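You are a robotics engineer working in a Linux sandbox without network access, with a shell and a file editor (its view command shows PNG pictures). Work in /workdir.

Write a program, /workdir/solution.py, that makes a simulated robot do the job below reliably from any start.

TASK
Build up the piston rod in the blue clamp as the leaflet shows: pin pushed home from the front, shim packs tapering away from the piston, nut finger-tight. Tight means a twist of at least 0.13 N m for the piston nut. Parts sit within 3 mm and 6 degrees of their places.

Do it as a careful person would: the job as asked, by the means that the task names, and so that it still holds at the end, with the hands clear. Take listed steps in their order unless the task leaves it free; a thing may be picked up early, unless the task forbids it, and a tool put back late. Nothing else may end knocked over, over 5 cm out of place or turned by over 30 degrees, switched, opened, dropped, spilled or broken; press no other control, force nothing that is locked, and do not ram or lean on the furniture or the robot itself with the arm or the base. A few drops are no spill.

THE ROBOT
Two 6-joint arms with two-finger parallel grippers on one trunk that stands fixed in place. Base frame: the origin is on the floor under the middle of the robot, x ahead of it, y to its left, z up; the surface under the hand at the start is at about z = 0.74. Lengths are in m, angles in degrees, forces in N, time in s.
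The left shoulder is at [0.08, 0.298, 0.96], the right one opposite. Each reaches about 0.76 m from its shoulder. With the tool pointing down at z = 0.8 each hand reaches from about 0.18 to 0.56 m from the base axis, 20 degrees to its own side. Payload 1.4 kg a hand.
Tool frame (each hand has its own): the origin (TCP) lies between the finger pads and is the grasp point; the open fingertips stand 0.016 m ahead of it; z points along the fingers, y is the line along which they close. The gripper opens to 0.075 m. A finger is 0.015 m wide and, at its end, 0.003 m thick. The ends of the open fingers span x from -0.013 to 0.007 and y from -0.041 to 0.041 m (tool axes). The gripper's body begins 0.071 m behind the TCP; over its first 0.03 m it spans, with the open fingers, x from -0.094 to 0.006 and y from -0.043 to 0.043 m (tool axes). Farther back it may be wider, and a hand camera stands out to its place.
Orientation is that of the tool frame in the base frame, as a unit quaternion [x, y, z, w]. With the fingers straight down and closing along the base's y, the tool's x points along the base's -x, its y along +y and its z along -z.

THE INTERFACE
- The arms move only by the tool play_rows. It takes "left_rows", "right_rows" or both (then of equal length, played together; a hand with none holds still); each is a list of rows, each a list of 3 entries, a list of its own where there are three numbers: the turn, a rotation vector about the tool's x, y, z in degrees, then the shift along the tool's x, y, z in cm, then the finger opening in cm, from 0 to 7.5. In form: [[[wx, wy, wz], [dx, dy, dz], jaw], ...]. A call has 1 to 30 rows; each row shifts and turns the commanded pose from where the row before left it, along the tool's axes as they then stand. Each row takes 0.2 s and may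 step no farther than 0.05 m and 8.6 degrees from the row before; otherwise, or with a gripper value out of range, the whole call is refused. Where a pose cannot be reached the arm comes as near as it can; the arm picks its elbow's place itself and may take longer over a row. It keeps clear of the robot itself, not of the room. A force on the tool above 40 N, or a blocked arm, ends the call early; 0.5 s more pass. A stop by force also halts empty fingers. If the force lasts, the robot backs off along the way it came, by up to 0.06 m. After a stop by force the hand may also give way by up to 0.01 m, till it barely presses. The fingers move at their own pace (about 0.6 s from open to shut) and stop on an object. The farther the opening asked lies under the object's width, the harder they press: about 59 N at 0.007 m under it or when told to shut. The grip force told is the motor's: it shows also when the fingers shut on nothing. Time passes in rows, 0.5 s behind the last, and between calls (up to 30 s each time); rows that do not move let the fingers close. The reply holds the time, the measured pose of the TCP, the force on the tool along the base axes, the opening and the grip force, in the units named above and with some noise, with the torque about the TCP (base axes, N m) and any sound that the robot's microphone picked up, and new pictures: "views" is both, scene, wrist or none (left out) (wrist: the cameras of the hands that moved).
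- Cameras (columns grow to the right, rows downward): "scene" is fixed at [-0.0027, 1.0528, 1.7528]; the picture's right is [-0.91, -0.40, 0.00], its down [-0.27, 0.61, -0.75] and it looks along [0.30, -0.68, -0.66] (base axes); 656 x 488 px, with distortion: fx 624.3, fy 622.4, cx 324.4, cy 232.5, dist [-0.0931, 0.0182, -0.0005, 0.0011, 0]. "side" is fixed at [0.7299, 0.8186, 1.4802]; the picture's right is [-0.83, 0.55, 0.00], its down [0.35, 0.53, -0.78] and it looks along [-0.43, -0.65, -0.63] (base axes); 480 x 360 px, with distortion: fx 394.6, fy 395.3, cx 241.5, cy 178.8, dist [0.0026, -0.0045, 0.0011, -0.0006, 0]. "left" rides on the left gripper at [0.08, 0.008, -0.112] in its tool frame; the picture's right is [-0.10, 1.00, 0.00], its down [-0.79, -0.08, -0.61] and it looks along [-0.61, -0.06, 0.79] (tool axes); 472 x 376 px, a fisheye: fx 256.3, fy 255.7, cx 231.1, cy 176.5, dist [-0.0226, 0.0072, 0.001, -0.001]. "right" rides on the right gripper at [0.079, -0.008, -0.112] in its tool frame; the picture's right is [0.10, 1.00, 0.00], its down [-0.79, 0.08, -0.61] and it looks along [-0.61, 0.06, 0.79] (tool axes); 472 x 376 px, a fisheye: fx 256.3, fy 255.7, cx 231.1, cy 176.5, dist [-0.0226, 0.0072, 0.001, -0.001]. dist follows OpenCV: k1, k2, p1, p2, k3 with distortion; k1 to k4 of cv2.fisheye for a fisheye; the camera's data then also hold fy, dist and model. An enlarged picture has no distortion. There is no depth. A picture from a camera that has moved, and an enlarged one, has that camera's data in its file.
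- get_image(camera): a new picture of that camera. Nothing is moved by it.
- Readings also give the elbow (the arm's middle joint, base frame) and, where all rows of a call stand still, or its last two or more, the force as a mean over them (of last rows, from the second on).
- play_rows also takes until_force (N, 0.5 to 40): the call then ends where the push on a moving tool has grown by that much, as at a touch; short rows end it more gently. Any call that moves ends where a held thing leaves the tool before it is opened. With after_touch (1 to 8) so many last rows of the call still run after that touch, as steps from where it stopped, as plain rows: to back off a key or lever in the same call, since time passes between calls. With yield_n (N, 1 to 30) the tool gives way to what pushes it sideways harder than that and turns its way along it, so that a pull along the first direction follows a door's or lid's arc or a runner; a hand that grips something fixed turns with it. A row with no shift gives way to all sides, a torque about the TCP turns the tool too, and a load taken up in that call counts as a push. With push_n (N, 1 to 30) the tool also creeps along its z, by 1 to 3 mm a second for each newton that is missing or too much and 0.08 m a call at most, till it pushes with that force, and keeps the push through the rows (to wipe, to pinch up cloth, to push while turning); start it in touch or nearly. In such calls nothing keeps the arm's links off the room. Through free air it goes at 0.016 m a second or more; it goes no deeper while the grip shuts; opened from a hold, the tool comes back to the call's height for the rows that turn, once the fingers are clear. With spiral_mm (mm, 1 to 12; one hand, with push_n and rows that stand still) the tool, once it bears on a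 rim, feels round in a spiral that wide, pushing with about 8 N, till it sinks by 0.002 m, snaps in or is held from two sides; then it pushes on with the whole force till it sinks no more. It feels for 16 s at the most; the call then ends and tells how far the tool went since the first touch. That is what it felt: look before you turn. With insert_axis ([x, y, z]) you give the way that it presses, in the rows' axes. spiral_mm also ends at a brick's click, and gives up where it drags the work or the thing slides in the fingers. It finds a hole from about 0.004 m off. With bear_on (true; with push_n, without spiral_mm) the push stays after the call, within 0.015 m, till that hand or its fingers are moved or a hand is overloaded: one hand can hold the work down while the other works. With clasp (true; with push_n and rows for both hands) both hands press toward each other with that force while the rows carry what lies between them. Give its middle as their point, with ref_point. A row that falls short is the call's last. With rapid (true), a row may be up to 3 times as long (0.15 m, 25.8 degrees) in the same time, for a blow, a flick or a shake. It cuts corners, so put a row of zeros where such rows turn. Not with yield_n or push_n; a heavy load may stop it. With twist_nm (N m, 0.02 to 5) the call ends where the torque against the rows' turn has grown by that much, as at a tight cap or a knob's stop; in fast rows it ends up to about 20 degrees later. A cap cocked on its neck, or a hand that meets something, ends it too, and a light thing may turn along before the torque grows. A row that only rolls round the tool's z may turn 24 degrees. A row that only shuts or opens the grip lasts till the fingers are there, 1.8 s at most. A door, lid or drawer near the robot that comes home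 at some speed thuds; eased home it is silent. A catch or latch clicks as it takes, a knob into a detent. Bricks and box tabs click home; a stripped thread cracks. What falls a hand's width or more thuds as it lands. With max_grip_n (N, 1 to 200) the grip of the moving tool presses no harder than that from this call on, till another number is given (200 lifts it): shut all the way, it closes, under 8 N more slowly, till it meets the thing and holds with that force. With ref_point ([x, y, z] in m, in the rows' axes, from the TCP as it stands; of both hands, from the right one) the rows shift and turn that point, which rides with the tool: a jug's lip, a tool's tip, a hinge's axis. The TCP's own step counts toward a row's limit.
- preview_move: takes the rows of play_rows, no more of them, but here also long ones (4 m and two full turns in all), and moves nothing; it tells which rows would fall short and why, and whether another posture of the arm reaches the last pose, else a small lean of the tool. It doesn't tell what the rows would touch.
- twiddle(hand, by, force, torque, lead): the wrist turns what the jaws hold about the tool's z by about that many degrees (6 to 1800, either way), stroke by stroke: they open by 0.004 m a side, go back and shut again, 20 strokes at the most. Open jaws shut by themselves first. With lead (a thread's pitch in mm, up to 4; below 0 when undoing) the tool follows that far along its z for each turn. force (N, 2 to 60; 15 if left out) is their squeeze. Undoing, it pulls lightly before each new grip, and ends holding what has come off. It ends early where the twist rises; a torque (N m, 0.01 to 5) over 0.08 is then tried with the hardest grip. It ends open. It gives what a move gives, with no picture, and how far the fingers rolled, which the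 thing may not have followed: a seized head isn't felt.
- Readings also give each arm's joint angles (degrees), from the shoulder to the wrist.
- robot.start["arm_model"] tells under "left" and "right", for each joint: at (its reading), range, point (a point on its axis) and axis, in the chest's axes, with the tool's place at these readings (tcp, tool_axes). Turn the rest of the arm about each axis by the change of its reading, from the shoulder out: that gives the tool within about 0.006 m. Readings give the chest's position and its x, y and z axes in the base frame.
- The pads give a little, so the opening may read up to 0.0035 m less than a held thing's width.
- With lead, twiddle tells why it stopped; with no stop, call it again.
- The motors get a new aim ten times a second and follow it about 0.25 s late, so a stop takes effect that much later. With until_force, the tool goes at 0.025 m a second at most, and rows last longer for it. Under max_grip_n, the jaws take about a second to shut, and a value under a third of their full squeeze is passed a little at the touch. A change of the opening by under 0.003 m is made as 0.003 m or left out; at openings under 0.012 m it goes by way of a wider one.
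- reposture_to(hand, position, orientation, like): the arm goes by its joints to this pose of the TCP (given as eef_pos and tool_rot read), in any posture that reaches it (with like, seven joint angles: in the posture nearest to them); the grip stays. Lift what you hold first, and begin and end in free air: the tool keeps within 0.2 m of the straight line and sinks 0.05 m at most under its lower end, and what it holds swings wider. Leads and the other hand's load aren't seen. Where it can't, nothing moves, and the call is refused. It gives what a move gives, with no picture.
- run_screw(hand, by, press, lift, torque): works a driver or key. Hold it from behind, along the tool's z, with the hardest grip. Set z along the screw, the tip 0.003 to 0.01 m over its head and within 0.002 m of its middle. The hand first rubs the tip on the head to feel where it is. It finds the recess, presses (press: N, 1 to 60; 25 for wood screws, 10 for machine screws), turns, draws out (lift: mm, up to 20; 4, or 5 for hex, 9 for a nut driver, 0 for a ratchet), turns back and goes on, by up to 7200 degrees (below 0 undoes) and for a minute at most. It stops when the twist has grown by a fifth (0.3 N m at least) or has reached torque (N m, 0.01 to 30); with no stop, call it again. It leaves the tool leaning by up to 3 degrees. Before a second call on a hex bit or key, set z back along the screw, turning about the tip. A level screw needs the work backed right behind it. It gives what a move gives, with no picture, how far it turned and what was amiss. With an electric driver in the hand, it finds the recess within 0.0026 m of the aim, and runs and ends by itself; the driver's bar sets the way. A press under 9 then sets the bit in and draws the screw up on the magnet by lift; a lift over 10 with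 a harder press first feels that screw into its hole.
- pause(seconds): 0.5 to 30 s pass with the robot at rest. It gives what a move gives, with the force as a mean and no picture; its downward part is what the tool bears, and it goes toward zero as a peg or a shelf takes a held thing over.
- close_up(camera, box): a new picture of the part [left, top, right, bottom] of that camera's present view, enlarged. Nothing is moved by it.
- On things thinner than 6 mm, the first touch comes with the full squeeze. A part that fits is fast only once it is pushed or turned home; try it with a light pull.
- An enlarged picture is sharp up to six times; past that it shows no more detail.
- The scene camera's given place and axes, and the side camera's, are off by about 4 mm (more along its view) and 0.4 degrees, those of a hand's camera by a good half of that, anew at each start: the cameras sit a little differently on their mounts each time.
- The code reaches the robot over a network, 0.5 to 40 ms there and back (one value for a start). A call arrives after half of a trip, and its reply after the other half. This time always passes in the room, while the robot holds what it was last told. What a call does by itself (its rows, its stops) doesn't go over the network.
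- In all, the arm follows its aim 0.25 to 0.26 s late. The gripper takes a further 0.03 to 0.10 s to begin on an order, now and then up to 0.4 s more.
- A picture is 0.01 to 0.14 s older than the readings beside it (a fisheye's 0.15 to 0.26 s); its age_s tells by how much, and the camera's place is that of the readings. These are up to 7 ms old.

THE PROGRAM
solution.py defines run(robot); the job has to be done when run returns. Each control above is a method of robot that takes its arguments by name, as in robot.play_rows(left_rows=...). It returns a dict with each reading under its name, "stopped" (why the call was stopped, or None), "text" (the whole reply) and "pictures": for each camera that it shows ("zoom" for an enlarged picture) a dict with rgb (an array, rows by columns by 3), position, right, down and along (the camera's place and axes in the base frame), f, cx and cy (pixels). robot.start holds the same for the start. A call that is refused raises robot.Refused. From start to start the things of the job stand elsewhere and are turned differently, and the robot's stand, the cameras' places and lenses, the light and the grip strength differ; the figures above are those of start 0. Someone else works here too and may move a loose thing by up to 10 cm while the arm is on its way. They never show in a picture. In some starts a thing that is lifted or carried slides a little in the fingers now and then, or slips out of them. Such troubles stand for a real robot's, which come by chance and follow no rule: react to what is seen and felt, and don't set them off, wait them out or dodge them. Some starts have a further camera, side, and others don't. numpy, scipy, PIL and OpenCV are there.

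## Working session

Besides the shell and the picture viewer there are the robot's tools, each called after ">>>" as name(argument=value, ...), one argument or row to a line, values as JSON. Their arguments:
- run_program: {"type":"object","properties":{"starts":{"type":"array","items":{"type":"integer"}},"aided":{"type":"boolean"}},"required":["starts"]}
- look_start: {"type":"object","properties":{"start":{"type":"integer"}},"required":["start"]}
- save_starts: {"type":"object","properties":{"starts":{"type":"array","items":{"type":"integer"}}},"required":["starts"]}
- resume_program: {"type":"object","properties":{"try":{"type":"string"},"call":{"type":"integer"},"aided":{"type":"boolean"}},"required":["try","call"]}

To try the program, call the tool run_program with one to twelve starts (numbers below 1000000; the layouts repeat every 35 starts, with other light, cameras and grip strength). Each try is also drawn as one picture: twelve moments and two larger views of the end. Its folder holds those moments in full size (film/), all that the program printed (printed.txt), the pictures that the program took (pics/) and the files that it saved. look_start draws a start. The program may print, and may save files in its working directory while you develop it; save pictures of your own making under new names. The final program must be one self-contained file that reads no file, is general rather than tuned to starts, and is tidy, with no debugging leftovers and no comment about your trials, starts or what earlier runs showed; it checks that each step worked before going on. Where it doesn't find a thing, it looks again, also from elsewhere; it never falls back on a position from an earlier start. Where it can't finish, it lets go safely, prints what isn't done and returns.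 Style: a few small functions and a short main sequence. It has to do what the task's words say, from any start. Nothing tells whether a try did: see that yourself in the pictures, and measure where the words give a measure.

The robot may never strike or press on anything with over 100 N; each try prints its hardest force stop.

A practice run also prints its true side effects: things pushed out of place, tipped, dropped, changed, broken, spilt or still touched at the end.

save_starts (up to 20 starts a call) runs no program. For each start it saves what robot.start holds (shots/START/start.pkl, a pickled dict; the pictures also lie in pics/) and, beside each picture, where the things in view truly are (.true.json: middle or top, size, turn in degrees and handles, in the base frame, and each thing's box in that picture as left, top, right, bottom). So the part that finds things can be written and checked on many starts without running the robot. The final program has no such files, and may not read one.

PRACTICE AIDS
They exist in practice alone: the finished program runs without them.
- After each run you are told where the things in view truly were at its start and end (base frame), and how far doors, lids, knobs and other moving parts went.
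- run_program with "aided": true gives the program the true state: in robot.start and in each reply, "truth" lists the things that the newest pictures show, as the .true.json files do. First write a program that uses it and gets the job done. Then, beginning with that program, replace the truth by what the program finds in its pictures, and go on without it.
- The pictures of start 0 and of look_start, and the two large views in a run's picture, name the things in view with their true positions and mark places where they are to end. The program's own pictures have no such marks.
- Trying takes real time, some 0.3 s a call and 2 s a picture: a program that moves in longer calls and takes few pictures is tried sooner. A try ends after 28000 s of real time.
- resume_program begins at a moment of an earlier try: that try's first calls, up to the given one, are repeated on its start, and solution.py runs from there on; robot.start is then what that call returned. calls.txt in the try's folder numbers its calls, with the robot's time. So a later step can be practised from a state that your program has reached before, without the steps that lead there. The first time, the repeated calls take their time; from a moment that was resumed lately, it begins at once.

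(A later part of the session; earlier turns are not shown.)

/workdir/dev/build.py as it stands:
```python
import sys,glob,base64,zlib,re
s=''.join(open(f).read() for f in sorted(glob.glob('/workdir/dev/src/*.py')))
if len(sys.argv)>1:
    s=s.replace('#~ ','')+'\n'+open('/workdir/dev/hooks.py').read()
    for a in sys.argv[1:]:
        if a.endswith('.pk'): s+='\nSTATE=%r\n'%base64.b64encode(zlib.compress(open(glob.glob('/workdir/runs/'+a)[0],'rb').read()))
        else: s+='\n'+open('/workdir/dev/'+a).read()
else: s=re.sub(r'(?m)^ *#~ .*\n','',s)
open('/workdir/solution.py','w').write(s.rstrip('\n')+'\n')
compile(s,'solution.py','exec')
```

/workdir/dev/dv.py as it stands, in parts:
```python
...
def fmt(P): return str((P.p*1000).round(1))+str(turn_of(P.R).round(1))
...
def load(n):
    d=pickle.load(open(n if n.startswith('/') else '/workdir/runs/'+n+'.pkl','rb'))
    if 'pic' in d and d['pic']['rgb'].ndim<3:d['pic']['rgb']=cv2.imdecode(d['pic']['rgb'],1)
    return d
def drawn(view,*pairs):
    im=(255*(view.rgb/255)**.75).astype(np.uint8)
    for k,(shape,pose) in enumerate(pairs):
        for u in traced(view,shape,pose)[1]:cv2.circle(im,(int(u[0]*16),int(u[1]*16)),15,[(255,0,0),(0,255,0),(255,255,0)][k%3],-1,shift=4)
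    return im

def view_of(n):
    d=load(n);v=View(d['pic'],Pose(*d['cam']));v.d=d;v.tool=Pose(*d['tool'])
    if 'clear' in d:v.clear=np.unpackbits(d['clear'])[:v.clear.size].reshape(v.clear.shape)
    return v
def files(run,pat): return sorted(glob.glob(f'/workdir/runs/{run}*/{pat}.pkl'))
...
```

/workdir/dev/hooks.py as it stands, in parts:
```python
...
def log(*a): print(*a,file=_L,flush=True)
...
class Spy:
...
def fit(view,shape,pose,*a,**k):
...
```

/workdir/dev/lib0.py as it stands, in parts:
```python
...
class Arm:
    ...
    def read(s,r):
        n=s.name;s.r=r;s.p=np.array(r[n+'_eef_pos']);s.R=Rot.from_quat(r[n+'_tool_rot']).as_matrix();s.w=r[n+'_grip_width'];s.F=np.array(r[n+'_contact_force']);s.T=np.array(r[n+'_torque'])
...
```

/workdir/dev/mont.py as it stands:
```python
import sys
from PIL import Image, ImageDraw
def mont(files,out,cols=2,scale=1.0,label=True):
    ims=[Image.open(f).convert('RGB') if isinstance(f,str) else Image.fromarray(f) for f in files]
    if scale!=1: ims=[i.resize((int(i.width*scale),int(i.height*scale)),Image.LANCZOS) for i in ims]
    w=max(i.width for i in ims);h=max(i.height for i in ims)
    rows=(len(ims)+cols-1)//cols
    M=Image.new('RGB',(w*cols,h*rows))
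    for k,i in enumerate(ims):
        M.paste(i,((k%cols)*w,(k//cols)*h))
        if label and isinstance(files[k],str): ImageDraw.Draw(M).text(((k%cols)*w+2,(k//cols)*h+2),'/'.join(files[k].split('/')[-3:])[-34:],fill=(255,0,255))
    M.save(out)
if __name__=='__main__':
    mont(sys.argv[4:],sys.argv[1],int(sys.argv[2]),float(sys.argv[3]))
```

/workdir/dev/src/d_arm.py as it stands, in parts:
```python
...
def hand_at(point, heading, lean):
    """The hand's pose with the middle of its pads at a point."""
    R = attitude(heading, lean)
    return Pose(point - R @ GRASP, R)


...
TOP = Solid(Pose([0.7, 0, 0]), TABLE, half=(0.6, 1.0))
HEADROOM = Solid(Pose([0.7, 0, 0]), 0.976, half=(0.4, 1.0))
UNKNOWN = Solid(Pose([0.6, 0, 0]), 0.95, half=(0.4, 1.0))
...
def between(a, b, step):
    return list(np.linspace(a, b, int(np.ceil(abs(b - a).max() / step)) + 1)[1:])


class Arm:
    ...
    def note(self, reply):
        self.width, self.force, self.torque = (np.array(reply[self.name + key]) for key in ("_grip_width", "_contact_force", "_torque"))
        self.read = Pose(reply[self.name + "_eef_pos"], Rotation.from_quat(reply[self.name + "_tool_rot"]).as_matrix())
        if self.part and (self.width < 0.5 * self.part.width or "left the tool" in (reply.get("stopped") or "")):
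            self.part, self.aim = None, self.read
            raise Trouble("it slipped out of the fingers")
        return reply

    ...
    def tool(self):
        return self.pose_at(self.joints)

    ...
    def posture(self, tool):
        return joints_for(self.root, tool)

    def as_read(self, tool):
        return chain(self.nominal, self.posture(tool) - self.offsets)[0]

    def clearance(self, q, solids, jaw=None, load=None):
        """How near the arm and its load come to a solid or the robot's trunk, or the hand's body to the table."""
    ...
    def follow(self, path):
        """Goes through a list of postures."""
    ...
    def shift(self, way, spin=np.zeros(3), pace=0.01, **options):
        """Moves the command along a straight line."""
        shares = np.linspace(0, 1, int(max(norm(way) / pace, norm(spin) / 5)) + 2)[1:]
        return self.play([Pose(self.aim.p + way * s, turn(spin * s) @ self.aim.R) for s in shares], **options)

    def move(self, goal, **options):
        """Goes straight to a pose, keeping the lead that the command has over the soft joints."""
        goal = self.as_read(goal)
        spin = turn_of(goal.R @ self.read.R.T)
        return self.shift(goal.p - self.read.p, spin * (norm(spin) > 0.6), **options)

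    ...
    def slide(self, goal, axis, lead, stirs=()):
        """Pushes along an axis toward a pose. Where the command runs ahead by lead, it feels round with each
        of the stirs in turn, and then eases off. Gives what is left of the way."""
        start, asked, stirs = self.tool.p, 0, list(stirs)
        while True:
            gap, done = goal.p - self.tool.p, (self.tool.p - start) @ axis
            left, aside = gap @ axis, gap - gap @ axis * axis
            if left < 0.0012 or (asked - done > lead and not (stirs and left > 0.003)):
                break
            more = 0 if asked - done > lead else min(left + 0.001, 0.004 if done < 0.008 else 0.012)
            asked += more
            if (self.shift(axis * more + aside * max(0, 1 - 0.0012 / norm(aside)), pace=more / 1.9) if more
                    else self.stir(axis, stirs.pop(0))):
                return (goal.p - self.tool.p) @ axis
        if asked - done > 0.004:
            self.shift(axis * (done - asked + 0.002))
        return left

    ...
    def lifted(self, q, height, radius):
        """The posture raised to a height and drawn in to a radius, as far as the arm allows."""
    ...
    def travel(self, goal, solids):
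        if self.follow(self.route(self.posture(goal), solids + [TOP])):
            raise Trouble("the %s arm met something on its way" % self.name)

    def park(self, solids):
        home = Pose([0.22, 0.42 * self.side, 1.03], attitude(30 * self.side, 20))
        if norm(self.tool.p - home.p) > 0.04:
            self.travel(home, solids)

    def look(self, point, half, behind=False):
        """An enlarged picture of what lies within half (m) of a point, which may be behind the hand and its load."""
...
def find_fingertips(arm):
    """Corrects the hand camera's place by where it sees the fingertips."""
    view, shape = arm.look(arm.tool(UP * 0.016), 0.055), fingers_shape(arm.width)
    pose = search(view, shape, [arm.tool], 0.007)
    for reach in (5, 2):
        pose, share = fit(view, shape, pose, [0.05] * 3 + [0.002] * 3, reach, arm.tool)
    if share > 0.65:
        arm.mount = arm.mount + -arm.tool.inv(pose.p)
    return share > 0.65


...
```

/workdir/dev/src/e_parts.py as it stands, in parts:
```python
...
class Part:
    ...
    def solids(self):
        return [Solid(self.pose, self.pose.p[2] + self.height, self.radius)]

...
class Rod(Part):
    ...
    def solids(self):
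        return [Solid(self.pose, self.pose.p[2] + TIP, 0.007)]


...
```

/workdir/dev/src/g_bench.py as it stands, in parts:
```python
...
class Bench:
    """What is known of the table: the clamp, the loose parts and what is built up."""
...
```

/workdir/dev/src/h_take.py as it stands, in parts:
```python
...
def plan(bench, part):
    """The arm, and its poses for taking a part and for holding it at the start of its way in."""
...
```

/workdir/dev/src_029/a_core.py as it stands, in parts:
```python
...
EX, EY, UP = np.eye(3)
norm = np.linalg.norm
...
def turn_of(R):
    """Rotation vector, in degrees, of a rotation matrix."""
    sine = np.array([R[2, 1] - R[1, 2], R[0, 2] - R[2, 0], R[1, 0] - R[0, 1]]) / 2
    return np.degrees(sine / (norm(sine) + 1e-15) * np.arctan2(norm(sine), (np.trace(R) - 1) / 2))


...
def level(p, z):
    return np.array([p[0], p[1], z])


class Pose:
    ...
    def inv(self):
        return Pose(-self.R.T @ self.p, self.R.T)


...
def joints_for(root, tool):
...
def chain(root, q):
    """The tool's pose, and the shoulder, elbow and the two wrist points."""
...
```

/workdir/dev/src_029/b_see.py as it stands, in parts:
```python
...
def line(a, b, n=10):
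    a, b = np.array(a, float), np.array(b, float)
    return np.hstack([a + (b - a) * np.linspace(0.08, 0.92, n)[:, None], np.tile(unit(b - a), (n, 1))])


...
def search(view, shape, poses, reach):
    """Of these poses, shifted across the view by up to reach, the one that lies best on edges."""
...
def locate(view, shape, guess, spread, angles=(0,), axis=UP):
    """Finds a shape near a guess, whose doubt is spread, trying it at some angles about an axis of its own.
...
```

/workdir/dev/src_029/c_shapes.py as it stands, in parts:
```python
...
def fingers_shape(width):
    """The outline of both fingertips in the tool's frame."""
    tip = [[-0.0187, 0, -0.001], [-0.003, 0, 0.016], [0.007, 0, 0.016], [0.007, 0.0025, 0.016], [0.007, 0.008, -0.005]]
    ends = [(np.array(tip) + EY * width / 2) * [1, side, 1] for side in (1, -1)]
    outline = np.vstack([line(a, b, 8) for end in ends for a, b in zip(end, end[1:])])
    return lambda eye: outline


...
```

View /workdir/tmp/a.jpg

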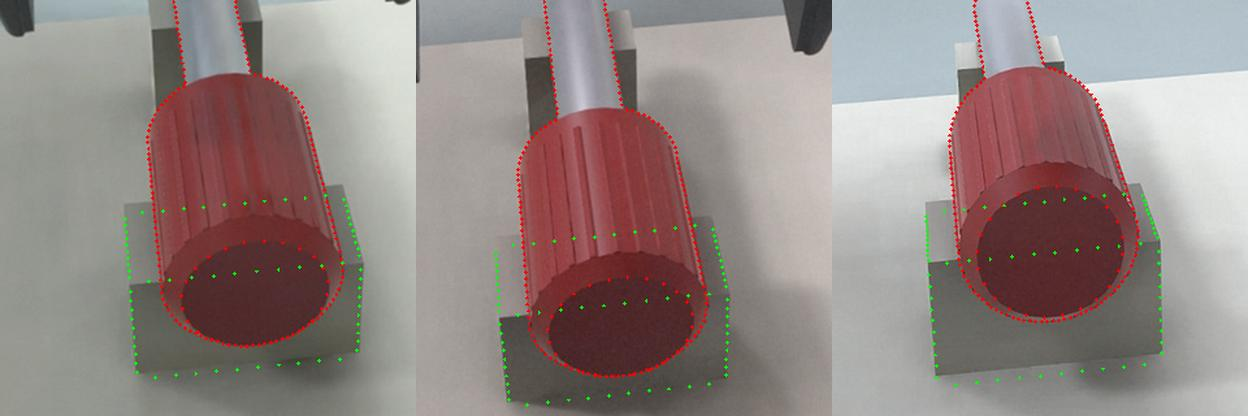

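```bash
cd /workdir/dev; cat > t_v.py <<'E'
from dv import *
ims=[]
for run in ('032_start9','032_start4','032_start7','032_start22'):
    v=view_of(files(run,'*pin_sight')[0]);sh=fingers_shape(v.d['w'])
    P,s=fit(v,sh,v.tool,[.05]*3+[.002]*3,5);print(run,fmt(v.tool.inv@P),s,v.d['w'])
    ims.append(drawn(v,(sh,v.tool))[::-1,::-1][:260])
    f=sorted(glob.glob(f'/workdir/runs/{run}/*_cal.jpg'));
    if run=='032_start9':ims.append(np.array(Image.open(f[0]))[::-1,::-1][:260+0])
mont(ims,'/workdir/tmp/a.jpg',3,.9)
E
python3 t_v.py; grep ^cal /workdir/runs/032_start9/log.txt; awk '{n=substr($1,2)+0} n>=453 && n<=460' /workdir/runs/032_start9/verbose.txt | cut -c1-150
```

```text
032_start9 [0.7 0.2 0. ][-0.  0. -0.] 0.09632309412800155 0.0403
032_start4 [-0.5 -0.1  0.5][-0.  0.  0.] 0.6234271554627133 0.0401
032_start7 [ 0.2  0.1 -0.4][-0.  0.  0.] 0.6347479475652418 0.0403
032_start22 [-0.1  0.1 -0.1][ 0.  0. -0.] 0.6243594260728108 0.04
cal left False 8 [0.4322 0.0236 0.74  ] [ 0.   0.1 -0.3  0.8 -0.3 -0.6]
cal right True 8 [0.431  0.0281 0.74  ] [-0.3  0.3 -0.1  0.6  0.8 -1.1]
cal worst [2.  1.7 1.1 0.3 0.3 0.2]
#453 l pin_sight cmd [ -3.2  -5.8 -24.9] went [ -4.2  -5.4 -24.4] lead [-1.1 -1.3 -0.9] F [0.1 0.1 0.7] w 0.0403 0.1 T [-0.03  0.03  0.  ]
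#454 l pin_sight cmd [  1.   -0.4 -13.8] went [  0.1  -0.3 -14.1] lead [-0.3 -1.4 -0.5] F [-0.5  0.2  1. ] w 0.0403 0.0 T [0.01 0.01 0.01]
#457 l pin_sight cmd [ 0.2 -0.2  0.1] went [0. 0. 0.] lead [ 0.1 -1.2 -0.5] F [0.2 0.3 0.1] w 0.0403 0.1 T [ 0.    0.   -0.01]
#458 l pin_sight cmd [0. 0. 0.] went [ 1.1 -0.1 -0.2] lead [-1.  -1.1 -0.3] F [0.7 0.8 0.8] w 0.0292 51.9 T [0.02 0.04 0.  ]
#459 l pin_sight cmd [0. 0. 0.] went [-1.1 -0.1 -0.6] lead [ 0.1 -1.   0.3] F [-0.9  0.4  0.4] w 0.0403 0.1 T [ 0.   -0.01 -0.01]
#460 l pin_sight cmd [ 0.1 -0.  39.8] went [-2.  -0.2 36.7] lead [ 2.2 -0.8  3.4] F [ 0.  -0.6 -1.2] w 0.0403 0.1 T [-0.02  0.   -0.01]
```

View /workdir/tmp/a.jpg

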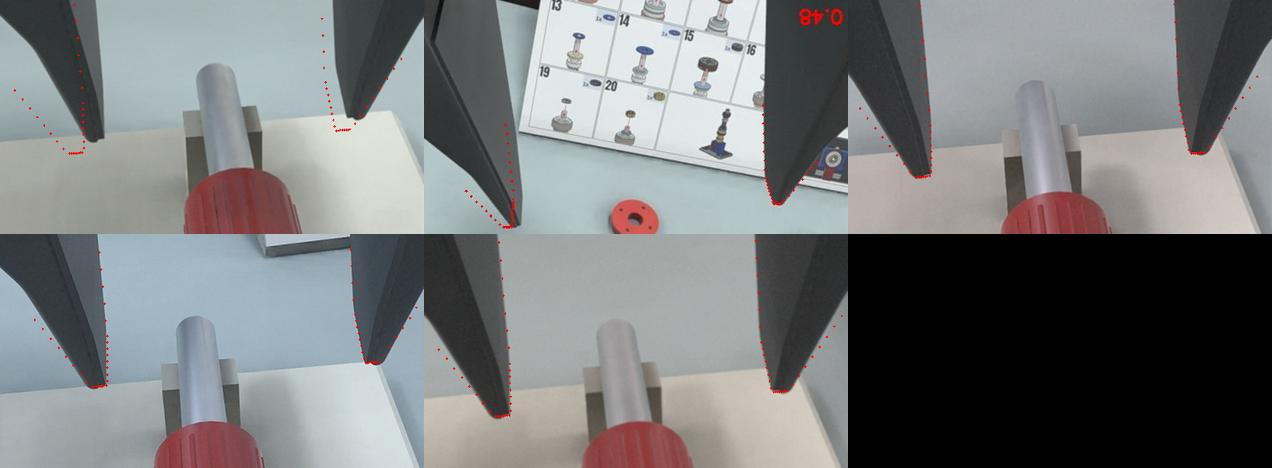

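```bash
cd /workdir/dev; cat > t_v.py <<'E'
from dv import *
V=[view_of(files(r,'*_cal')[0]) for r in ['032_start%d'%s for s in (4,6,7,9,10,15,20,22)]+['029_start%d'%s for s in (3,8,21)]]
W=[view_of(files(r,'*pin_sight')[0]) for r in ['032_start%d'%s for s in (4,6,7,10,15,22)]]
def mk(x,w):
    tip=np.array([[x[0],0,-1],[x[1],0,16],[7,0,16],[7,x[2],16],[x[4],x[3],-2]])/1e3
    ends=[(tip+EY*w/2)*[1,s,1] for s in(1,-1)]
    o=np.vstack([line(a,b,8) for e in ends for a,b in zip(e,e[1:])]);return lambda eye:o
if __name__=='__main__':
  ims=[]
  for y in (4,5,6,7,8):
    print(y,[round(np.mean([locate(v,mk([-18.7,-3,2.5,y,7],v.d['w']),v.tool,[.05]*3+[.003]*3)[1] for v in S]),2) for S in(V,W)])
  for v in V:
    sh=mk([-18.7,-3,2.5,6,7],v.d['w']);P,s=locate(v,sh,v.tool,[.05]*3+[.003]*3);print(fmt(v.tool.inv@P),round(s,2))
    ims.append(drawn(v,(sh,P))[::-1,::-1][100:300])
  mont(ims[:6],'/workdir/tmp/a.jpg',3,.95)
E
python3 t_v.py
```

```text
4 [np.float64(0.68), np.float64(0.47)]
5 [np.float64(0.69), np.float64(0.47)]
6 [np.float64(0.88), np.float64(0.66)]
7 [np.float64(0.81), np.float64(0.53)]
8 [np.float64(0.74), np.float64(0.51)]
[-4.1  1.1  0.5][-0. -0.  0.] 0.79
[-3.6  0.7 -1. ][ 0.  0. -0.] 0.84
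[ 0.   1.9 -2.5][-0.  0.  0.] 0.85
[-4.  -3.2  3.9][-0.  0.  0.] 0.91
[-1.5 -2.3  0.1][-0.  0.  0.] 0.87
[-4.2 -0.2 -3.9][ 0.  0. -0.] 0.93
[-1.1 -1.6  0.2][-0.  0.  0.] 0.91
[ 0.8 -0.1 -2.2][ 0.  0. -0.] 0.96
[-2.   0.3  0.4][-0.  0.  0.] 0.87
[ 1.8  1.8 -0.9][-0.  0.  0.] 0.87
[ 1.1  1.6 -3.6][ 0.  0. -0.] 0.89
```

View /workdir/tmp/a.jpg

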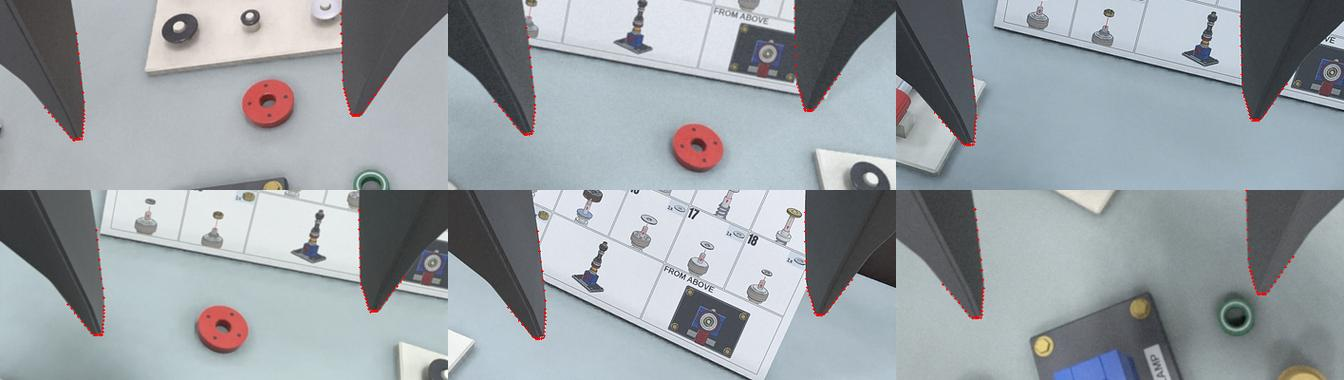

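```bash
cd /workdir/dev; python3 - <<'E'
def sub(f,a,b):
    s=open(f).read();assert a in s,(f,a);open(f,'w').write(s.replace(a,b,1))
sub('src/c_shapes.py','[0.007, 0.008, -0.005]]','[0.007, 0.006, -0.002]]')
sub('src/d_arm.py','''    view, shape = arm.look(arm.tool(UP * 0.016), 0.055), fingers_shape(arm.width)
    pose = search(view, shape, [arm.tool], 0.007)
    for reach in (5, 2):
        pose, share = fit(view, shape, pose, [0.05] * 3 + [0.002] * 3, reach, arm.tool)
    if share > 0.65:
        arm.mount = arm.mount + -arm.tool.inv(pose.p)
    return share > 0.65
''','''    view = arm.look(arm.tool(UP * 0.016), 0.055)
    pose, share = locate(view, fingers_shape(arm.width), arm.tool, [0.05] * 3 + [0.004] * 3)
    #~ log('tips',fmt(arm.tool.inv@pose),round(share,2))
    if share > 0.7:
        arm.mount = arm.mount + -arm.tool.inv(pose.p)
    return share > 0.7
''')
sub('src/d_arm.py','aside * max(0, 1 - 0.0012 / norm(aside))','aside * (1 - 0.0012 / max(norm(aside), 0.0012))')
E
cat > z3.py <<'E'
def run(robot):
    robot=Spy(robot);b=Bench(robot);out=[];rng=np.random.default_rng(0)
    b.arms[1].park([UNKNOWN]);arm=b.arms[0]
    for h,l,p in ((-30,45,[.42,.1,1.0]),(-20,57,[.45,.15,1.02])):
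        arm.travel(hand_at(np.array(p),h,l),[HEADROOM]);q0=arm.joints
        for k in range(45):
            arm.follow([q0+rng.normal(0,1,6)*[.7,.7,.7,2,2,2]]);arm.note(robot.pause(seconds=.5))
            out.append((joints_for(arm.nominal,arm.aim),joints_for(arm.nominal,arm.read),arm.force,arm.torque))
    pickle.dump(out,open('k.pk','wb'))
E
python3 build.py z3.py; cat > t_v2.py <<'E'
from t_v import *
for v in W:
    P,s=locate(v,fingers_shape(v.d['w']),v.tool,[.05]*3+[.002]*3);print(fmt(v.tool.inv@P),round(s,2))
E
python3 t_v2.py
```

```text
[ 0.1 -0.1  0.4][-0.  0.  0.] 0.76
[ 0.2 -0.   0.4][-0. -0.  0.] 0.81
[ 0.7  0.1 -0.4][-0. -0.  0.] 0.79
[ 0.5  0.  -0.3][-0. -0.  0.] 0.78
[  8.5   0.8 -11.1][ 0.1 -1.2 -0. ] 0.0
[ 0.3  0.1 -0.1][ 0.  0. -0.] 0.81
```

>>> run_program(
  starts=[0],
)

```text
start 0: the program ran to its end; ended at 166 s after 183 calls; force stops 0; side effects: none; picture: runs/033_start0/film.png
truly, at the start (base frame, m): eyed piston rod middle [0.516, 0.453, 0.852], turned -101.0 degrees; clamp pin middle [0.497, 0.355, 0.772], turned -101.0 degrees; bump washer middle [0.486, -0.106, 0.763], turned -54.0 degrees; bump rubber middle [0.287, 0.233, 0.755], turned -47.0 degrees; end cover middle [0.366, 0.159, 0.746], turned 50.0 degrees; seal head middle [0.673, 0.283, 0.751], turned 22.0 degrees; rod seal middle [0.314, 0.071, 0.744], turned -46.0 degrees; seal keeper middle [0.411, -0.249, 0.763], turned -54.0 degrees; top-out spring middle [0.327, 0.471, 0.755], turned 113.0 degrees; spring collar middle [0.311, 0.351, 0.744], turned -98.0 degrees; stop plate middle [0.512, -0.265, 0.764], turned -54.0 degrees; small shim pack middle [0.528, -0.164, 0.763], turned -54.0 degrees; large shim pack middle [0.454, -0.307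, 0.763], turned -54.0 degrees; banded piston middle [0.388, 0.3, 0.747], turned 71.0 degrees; large shim pack middle [0.47, -0.206, 0.763], turned -54.0 degrees; medium shim pack middle [0.369, -0.19, 0.763], turned -54.0 degrees
truly, at the end (base frame, m): eyed piston rod middle [0.516, 0.453, 0.852], turned -101.0 degrees; clamp pin middle [0.497, 0.355, 0.772], turned -101.0 degrees; bump washer middle [0.486, -0.106, 0.763], turned -54.0 degrees; bump rubber middle [0.287, 0.233, 0.755], turned -47.0 degrees; end cover middle [0.366, 0.159, 0.746], turned 50.0 degrees; seal head middle [0.673, 0.283, 0.751], turned 22.0 degrees; rod seal middle [0.314, 0.071, 0.744], turned -46.0 degrees; seal keeper middle [0.411, -0.249, 0.763], turned -54.0 degrees; top-out spring middle [0.327, 0.471, 0.755], turned 113.0 degrees; spring collar middle [0.311, 0.351, 0.744], turned -98.0 degrees; stop plate middle [0.512, -0.265, 0.764], turned -54.0 degrees; small shim pack middle [0.528, -0.164, 0.763], turned -54.0 degrees; large shim pack middle [0.454, -0.307, 0.763], turned -54.0 degrees; banded piston middle [0.388, 0.3, 0.747], turned 71.0 degrees; large shim pack middle [0.47, -0.206, 0.763], turned -54.0 degrees; medium shim pack middle [0.369, -0.19, 0.763], turned -54.0 degrees
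```

```bash
cd /workdir/dev; cat > t_k2.py <<'E'
from dv import *
def jac(root,q):
    P=chain(root,q)[0];J=[]
    for d in np.eye(6)*.01:
        Q=chain(root,q+d)[0];J.append(np.r_[Q.p-P.p,np.radians(turn_of(Q.R@P.R.T))]/np.radians(.01))
    return np.array(J).T
o=pickle.load(open('/workdir/runs/033_start0/k.pk','rb'));root=np.array([.06,.3,.96])
E=np.array([a-b for a,b,_,_ in o]);T=np.array([-jac(root,b).T@np.r_[F,t] for a,b,F,t in o]);Q=np.array([a for a,_,_,_ in o])
for S in (slice(0,45),slice(45,90)):
  for i in range(6):
    k,c=np.polyfit(np.radians(E[S,i]),T[S,i],1);d=np.sign(np.diff(Q[S,i]));big=abs(np.diff(Q[S,i]))>[.6,.6,.6,2,2,2][i];e=E[S,i][1:]
    print(i,'kp %.1f off %.2f resid %.3f'%(k,c,np.std(T[S,i]-k*np.radians(E[S,i])-c)),'lead mean %.2f sd %.2f'%(E[S,i].mean(),E[S,i].std()),'up %.2f(%.2f) down %.2f(%.2f)'%(e[big&(d>0)].mean(),e[big&(d>0)].std(),e[big&(d<0)].mean(),e[big&(d<0)].std()))
E
python3 t_k2.py
```

```text
0 kp -7.7 off -0.06 resid 0.201 lead mean -0.11 sd 0.15 up -0.03(0.14) down -0.16(0.17)
1 kp 4.9 off 0.01 resid 0.187 lead mean -0.02 sd 0.29 up 0.21(0.18) down -0.21(0.31)
2 kp -2.4 off -0.03 resid 0.259 lead mean -0.16 sd 0.34 up -0.18(0.44) down -0.30(0.30)
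3 kp 9.3 off -0.04 resid 0.144 lead mean 0.09 sd 0.33 up 0.30(0.29) down -0.15(0.26)
4 kp 7.8 off -0.02 resid 0.081 lead mean 0.01 sd 0.25 up 0.23(0.10) down -0.16(0.23)
5 kp 1.6 off -0.00 resid 0.032 lead mean -0.02 sd 0.15 up 0.01(0.08) down -0.13(0.17)
0 kp 5.9 off 0.03 resid 0.193 lead mean 0.11 sd 0.21 up 0.23(0.16) down -0.02(0.23)
1 kp 5.6 off -0.00 resid 0.226 lead mean -0.07 sd 0.27 up 0.18(0.24) down -0.34(0.17)
2 kp 4.0 off 0.01 resid 0.294 lead mean -0.09 sd 0.35 up 0.06(0.29) down -0.21(0.38)
3 kp 0.2 off 0.01 resid 0.160 lead mean 0.09 sd 0.38 up 0.38(0.38) down -0.21(0.44)
4 kp 1.2 off 0.02 resid 0.081 lead mean -0.16 sd 0.24 up -0.02(0.25) down -0.27(0.16)
5 kp -0.9 off 0.01 resid 0.029 lead mean 0.07 sd 0.20 up 0.22(0.13) down -0.08(0.14)
```

```bash
cd /workdir/dev; cat > z3.py <<'E'
def run(robot):
    robot=Spy(robot);b=Bench(robot);out=[];rng=np.random.default_rng(0);arm=b.arms[1];arm.jaw=0
    for h,l,p in ((-20,50,[.45,-.50,.76]),(-70,35,[.36,-.52,.76])):
        arm.travel(hand_at(np.array(p)+UP*.04,h,l),[]);arm.move(hand_at(level(p,.745),h,l));a=arm.aim
        for k in range(24):
            d=rng.uniform(.003,.022);g=a+np.r_[rng.normal(0,.35*d,2)-.5*d*arm.tool.R[:2,2]/norm(arm.tool.R[:2,2]),-d]
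            arm.shift(g.p-arm.aim.p);arm.note(robot.pause(seconds=.5))
            out.append((joints_for(arm.nominal,arm.aim),joints_for(arm.nominal,arm.read),arm.force,arm.torque))
        arm.shift(UP*.06)
    pickle.dump(out,open('k.pk','wb'))
E
python3 build.py z3.py; python3 - <<'E'
s=open('t_k2.py').read().replace('033_','034_').replace('.06,.3,','.06,-.3,').replace('slice(0,45),slice(45,90)','slice(0,24),slice(24,48)')
s=s[:s.index(",'up %.2f")]+')\n'
open('t_k2.py','w').write(s)
E
```

```text
(no output)
```

>>> run_program(
  starts=[0],
)

```text
start 0: the program ran to its end; ended at 105 s after 102 calls; force stops 0; side effects: none; picture: runs/034_start0/film.png
truly, at the start (base frame, m): eyed piston rod middle [0.516, 0.453, 0.852], turned -101.0 degrees; clamp pin middle [0.497, 0.355, 0.772], turned -101.0 degrees; bump washer middle [0.486, -0.106, 0.763], turned -54.0 degrees; bump rubber middle [0.287, 0.233, 0.755], turned -47.0 degrees; end cover middle [0.366, 0.159, 0.746], turned 50.0 degrees; seal head middle [0.673, 0.283, 0.751], turned 22.0 degrees; rod seal middle [0.314, 0.071, 0.744], turned -46.0 degrees; seal keeper middle [0.411, -0.249, 0.763], turned -54.0 degrees; top-out spring middle [0.327, 0.471, 0.755], turned 113.0 degrees; spring collar middle [0.311, 0.351, 0.744], turned -98.0 degrees; stop plate middle [0.512, -0.265, 0.764], turned -54.0 degrees; small shim pack middle [0.528, -0.164, 0.763], turned -54.0 degrees; large shim pack middle [0.454, -0.307, 0.763], turned -54.0 degrees; banded piston middle [0.388, 0.3, 0.747], turned 71.0 degrees; large shim pack middle [0.47, -0.206, 0.763], turned -54.0 degrees; medium shim pack middle [0.369, -0.19, 0.763], turned -54.0 degrees
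truly, at the end (base frame, m): eyed piston rod middle [0.516, 0.453, 0.852], turned -101.0 degrees; clamp pin middle [0.497, 0.355, 0.772], turned -101.0 degrees; bump washer middle [0.486, -0.106, 0.763], turned -54.0 degrees; bump rubber middle [0.287, 0.233, 0.755], turned -47.0 degrees; end cover middle [0.366, 0.159, 0.746], turned 50.0 degrees; seal head middle [0.673, 0.283, 0.751], turned 22.0 degrees; rod seal middle [0.314, 0.071, 0.744], turned -46.0 degrees; seal keeper middle [0.411, -0.249, 0.763], turned -54.0 degrees; top-out spring middle [0.327, 0.471, 0.755], turned 113.0 degrees; spring collar middle [0.311, 0.351, 0.744], turned -98.0 degrees; stop plate middle [0.512, -0.265, 0.764], turned -54.0 degrees; small shim pack middle [0.528, -0.164, 0.763], turned -54.0 degrees; large shim pack middle [0.454, -0.307, 0.763], turned -54.0 degrees; banded piston middle [0.388, 0.3, 0.747], turned 71.0 degrees; large shim pack middle [0.47, -0.206, 0.763], turned -54.0 degrees; medium shim pack middle [0.369, -0.19, 0.763], turned -54.0 degrees
```

```bash
cd /workdir/dev; python3 t_k2.py
```

```text
0 kp 57.2 off 0.18 resid 0.182 lead mean -0.15 sd 0.23
1 kp 54.0 off 0.15 resid 0.511 lead mean 0.37 sd 0.59
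2 kp 41.5 off 0.09 resid 0.302 lead mean -0.17 sd 0.41
3 kp 0.5 off 0.03 resid 0.189 lead mean 0.59 sd 0.62
4 kp 9.9 off -0.01 resid 0.101 lead mean 0.03 sd 0.45
5 kp 8.5 off 0.00 resid 0.030 lead mean -0.06 sd 0.23
0 kp 60.5 off 0.19 resid 0.275 lead mean -0.10 sd 0.29
1 kp 66.7 off 0.14 resid 0.464 lead mean 0.55 sd 0.93
2 kp 52.5 off 0.22 resid 0.352 lead mean -0.08 sd 0.36
3 kp 10.5 off -0.07 resid 0.194 lead mean 0.31 sd 1.24
4 kp 16.3 off -0.08 resid 0.105 lead mean 0.83 sd 0.58
5 kp 6.9 off 0.02 resid 0.040 lead mean 0.12 sd 0.36
```

```bash
cd /workdir/dev; cat >> dv.py <<'E'
def bench_of(pat):
    e,n,L=pickle.load(open(glob.glob('/workdir/runs/'+pat)[0],'rb'));seen={}
    def dec(o):
        if isinstance(o,tuple) and len(o)==4 and isinstance(o[0],str) and o[0]=='@':
            if o[2] not in seen:
                x=seen[o[2]]=object.__new__(globals()[o[1]]);x.__dict__.update({k:dec(v) for k,v in o[3].items()})
            return seen[o[2]]
        if isinstance(o,tuple) and len(o)==2 and isinstance(o[0],str) and o[0]=='%':return {dec(k):dec(v) for k,v in o[1]}
        if isinstance(o,(list,tuple)):return type(o)(dec(v) for v in o)
        return o
    b=dec(e)
    for a,l in zip(b.arms,L):a.lens=l
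    return b
E
cat > t_r.py <<'E'
from dv import *
for s in (15,20):
    b=bench_of(f'032_start{s}/state_rod.pk');p=b.pin;arm,tool,put=plan(b,p)
    arm.read=arm.as_read(tool+UP*.036);arm.part=p;arm.held=tool.inv@p.pose;arm.jaw=0;arm.width=.0204
    g=arm.posture(put+p.way*-.016+UP*.004);S=b.solids(p)+[TOP];q=arm.joints
    print(q.round(),g.round(),arm.clearance(q,S),arm.clearance(g,S))
    for h in (0,.83,.88,.95,1.03):
        way=[q,arm.lifted(q,h,1),arm.lifted(g,h,1),g]
        print(h,[[int(arm.clearance(x,S)*1e3) for x in between(a,c,5)] for a,c in zip(way,way[1:])])
    gl=arm.lifted(g,.88,1);print([ (k,int(1e3*arm.clearance(gl,[x]))) for k,x in enumerate(S) if arm.clearance(gl,[x])<.03],len(S))
E
python3 t_r.py
```

```text
[  2.  13. 129.  19.  -2.   6.] [-49.  12. 133.  22.  14. -48.] 0.02940843415308214 0.012833314840456356
0 [[29], [27, 24, 21, 20, 18, 28, 15, -2, -1, 0, 12], [12]]
0.83 [[39], [39, 36, 35, 35, 35, 32, 15, -2, 0, 10, 15], [14, 12]]
0.88 [[48, 68, 86], [86, 86, 83, 65, 47, 32, 15, -1, 0, 15, 30], [28, 23, 13, 12]]
0.95 [[46, 64, 80, 91, 92, 94, 90], [89, 86, 83, 77, 56, 45, 31, 28, 21, 18, 30], [26, 24, 23, 23, 23, 20, 12, 12]]
1.03 [[48, 67, 81, 78, 77, 77, 80, 85, 91, 99], [102, 108, 111, 93, 77, 64, 55, 36, 33, 33, 34], [24, 20, 19, 18, 18, 15, 16, 19, 21, 9, 12]]
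[] 43
[ -3.  31. 102.  28.   2.  -7.] [-47.  16. 129.  22.  14. -45.] 0.02031930314886954 0.014415761634149503
0 [[20], [27, 40, 33, 14, -5, -7, -9, -10, 14], [14]]
0.83 [[20], [34, 46, 42, 14, -4, -7, -5, 5, 14], [14, 14]]
0.88 [[19, 19, 20], [35, 52, 42, 20, 8, -2, -2, 5, 29], [27, 22, 12, 14]]
0.95 [[16, 14, 13, 13, 16, 20], [35, 52, 53, 39, 23, 10, 14, 6, 29], [25, 23, 22, 23, 24, 10, 14]]
1.03 [[13, 7, 3, 0, 0, 0, 2, 7, 12, 20], [35, 52, 71, 57, 40, 32, 33, 35, 34], [23, 20, 19, 18, 18, 14, 15, 18, 21, 8, 14]]
[(38, 29)] 41
```

```bash
cd /workdir; ls dev dev/src; wc -l dev/src/*.py
```

```text
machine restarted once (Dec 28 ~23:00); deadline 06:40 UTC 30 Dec
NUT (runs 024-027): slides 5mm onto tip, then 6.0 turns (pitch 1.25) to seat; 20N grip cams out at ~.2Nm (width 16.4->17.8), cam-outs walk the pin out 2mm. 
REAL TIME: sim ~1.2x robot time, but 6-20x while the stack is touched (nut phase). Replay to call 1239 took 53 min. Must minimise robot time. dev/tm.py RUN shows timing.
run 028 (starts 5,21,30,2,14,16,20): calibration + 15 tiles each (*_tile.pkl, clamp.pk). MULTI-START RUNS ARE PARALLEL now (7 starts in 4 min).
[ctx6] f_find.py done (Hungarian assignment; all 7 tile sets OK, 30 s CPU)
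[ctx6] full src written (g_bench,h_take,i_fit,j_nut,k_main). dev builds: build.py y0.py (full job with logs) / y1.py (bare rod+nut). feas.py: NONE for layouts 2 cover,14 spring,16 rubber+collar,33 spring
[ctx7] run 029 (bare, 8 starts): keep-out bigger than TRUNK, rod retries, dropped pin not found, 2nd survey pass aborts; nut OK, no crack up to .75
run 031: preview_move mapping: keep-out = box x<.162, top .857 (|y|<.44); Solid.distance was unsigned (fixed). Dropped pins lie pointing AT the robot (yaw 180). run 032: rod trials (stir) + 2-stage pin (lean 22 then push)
dev:
build.py
bund.py
cal1.pkl
cal1.py
cal2.py
clamps.json
dv.py
e1.py
e2.py
e3.py
feas.py
fitc.py
grip.py
hooks.py
jm.py
kin.py
lay.py
lg.sh
lib0.py
mont.py
old
ortho.py
pk.py
src
src_029
t_bench.py
t_cal.py
t_cand.py
t_cand2.py
t_crop.py
t_dims.py
t_find.py
t_k.py
t_k2.py
t_keep.py
t_mos.py
t_nut.py
t_pin2.py
t_pin3.py
t_prof.py
t_r.py
t_rims.py
t_rod.py
t_rod2.py
t_show.py
t_span.py
t_spring.py
t_tiles.py
t_tips.py
t_v.py
t_v2.py
tm.py
truth.py
x1.py
x10.py
x2.py
x3.py
x4.py
x5.py
x6.py
x7.py
x8.py
x9.py
xb.py
xc.py
y0.py
y1.py
z1.py
z2.py
z3.py

dev/src:
a_core.py
b_see.py
c_shapes.py
d_arm.py
e_parts.py
f_find.py
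g_bench.py
h_take.py
i_fit.py
j_nut.py
k_main.py
  105 dev/src/a_core.py
  239 dev/src/b_see.py
   73 dev/src/c_shapes.py
  316 dev/src/d_arm.py
  189 dev/src/e_parts.py
   56 dev/src/f_find.py
   99 dev/src/g_bench.py
  120 dev/src/h_take.py
  128 dev/src/i_fit.py
   91 dev/src/j_nut.py
   24 dev/src/k_main.py
 1440 total
```

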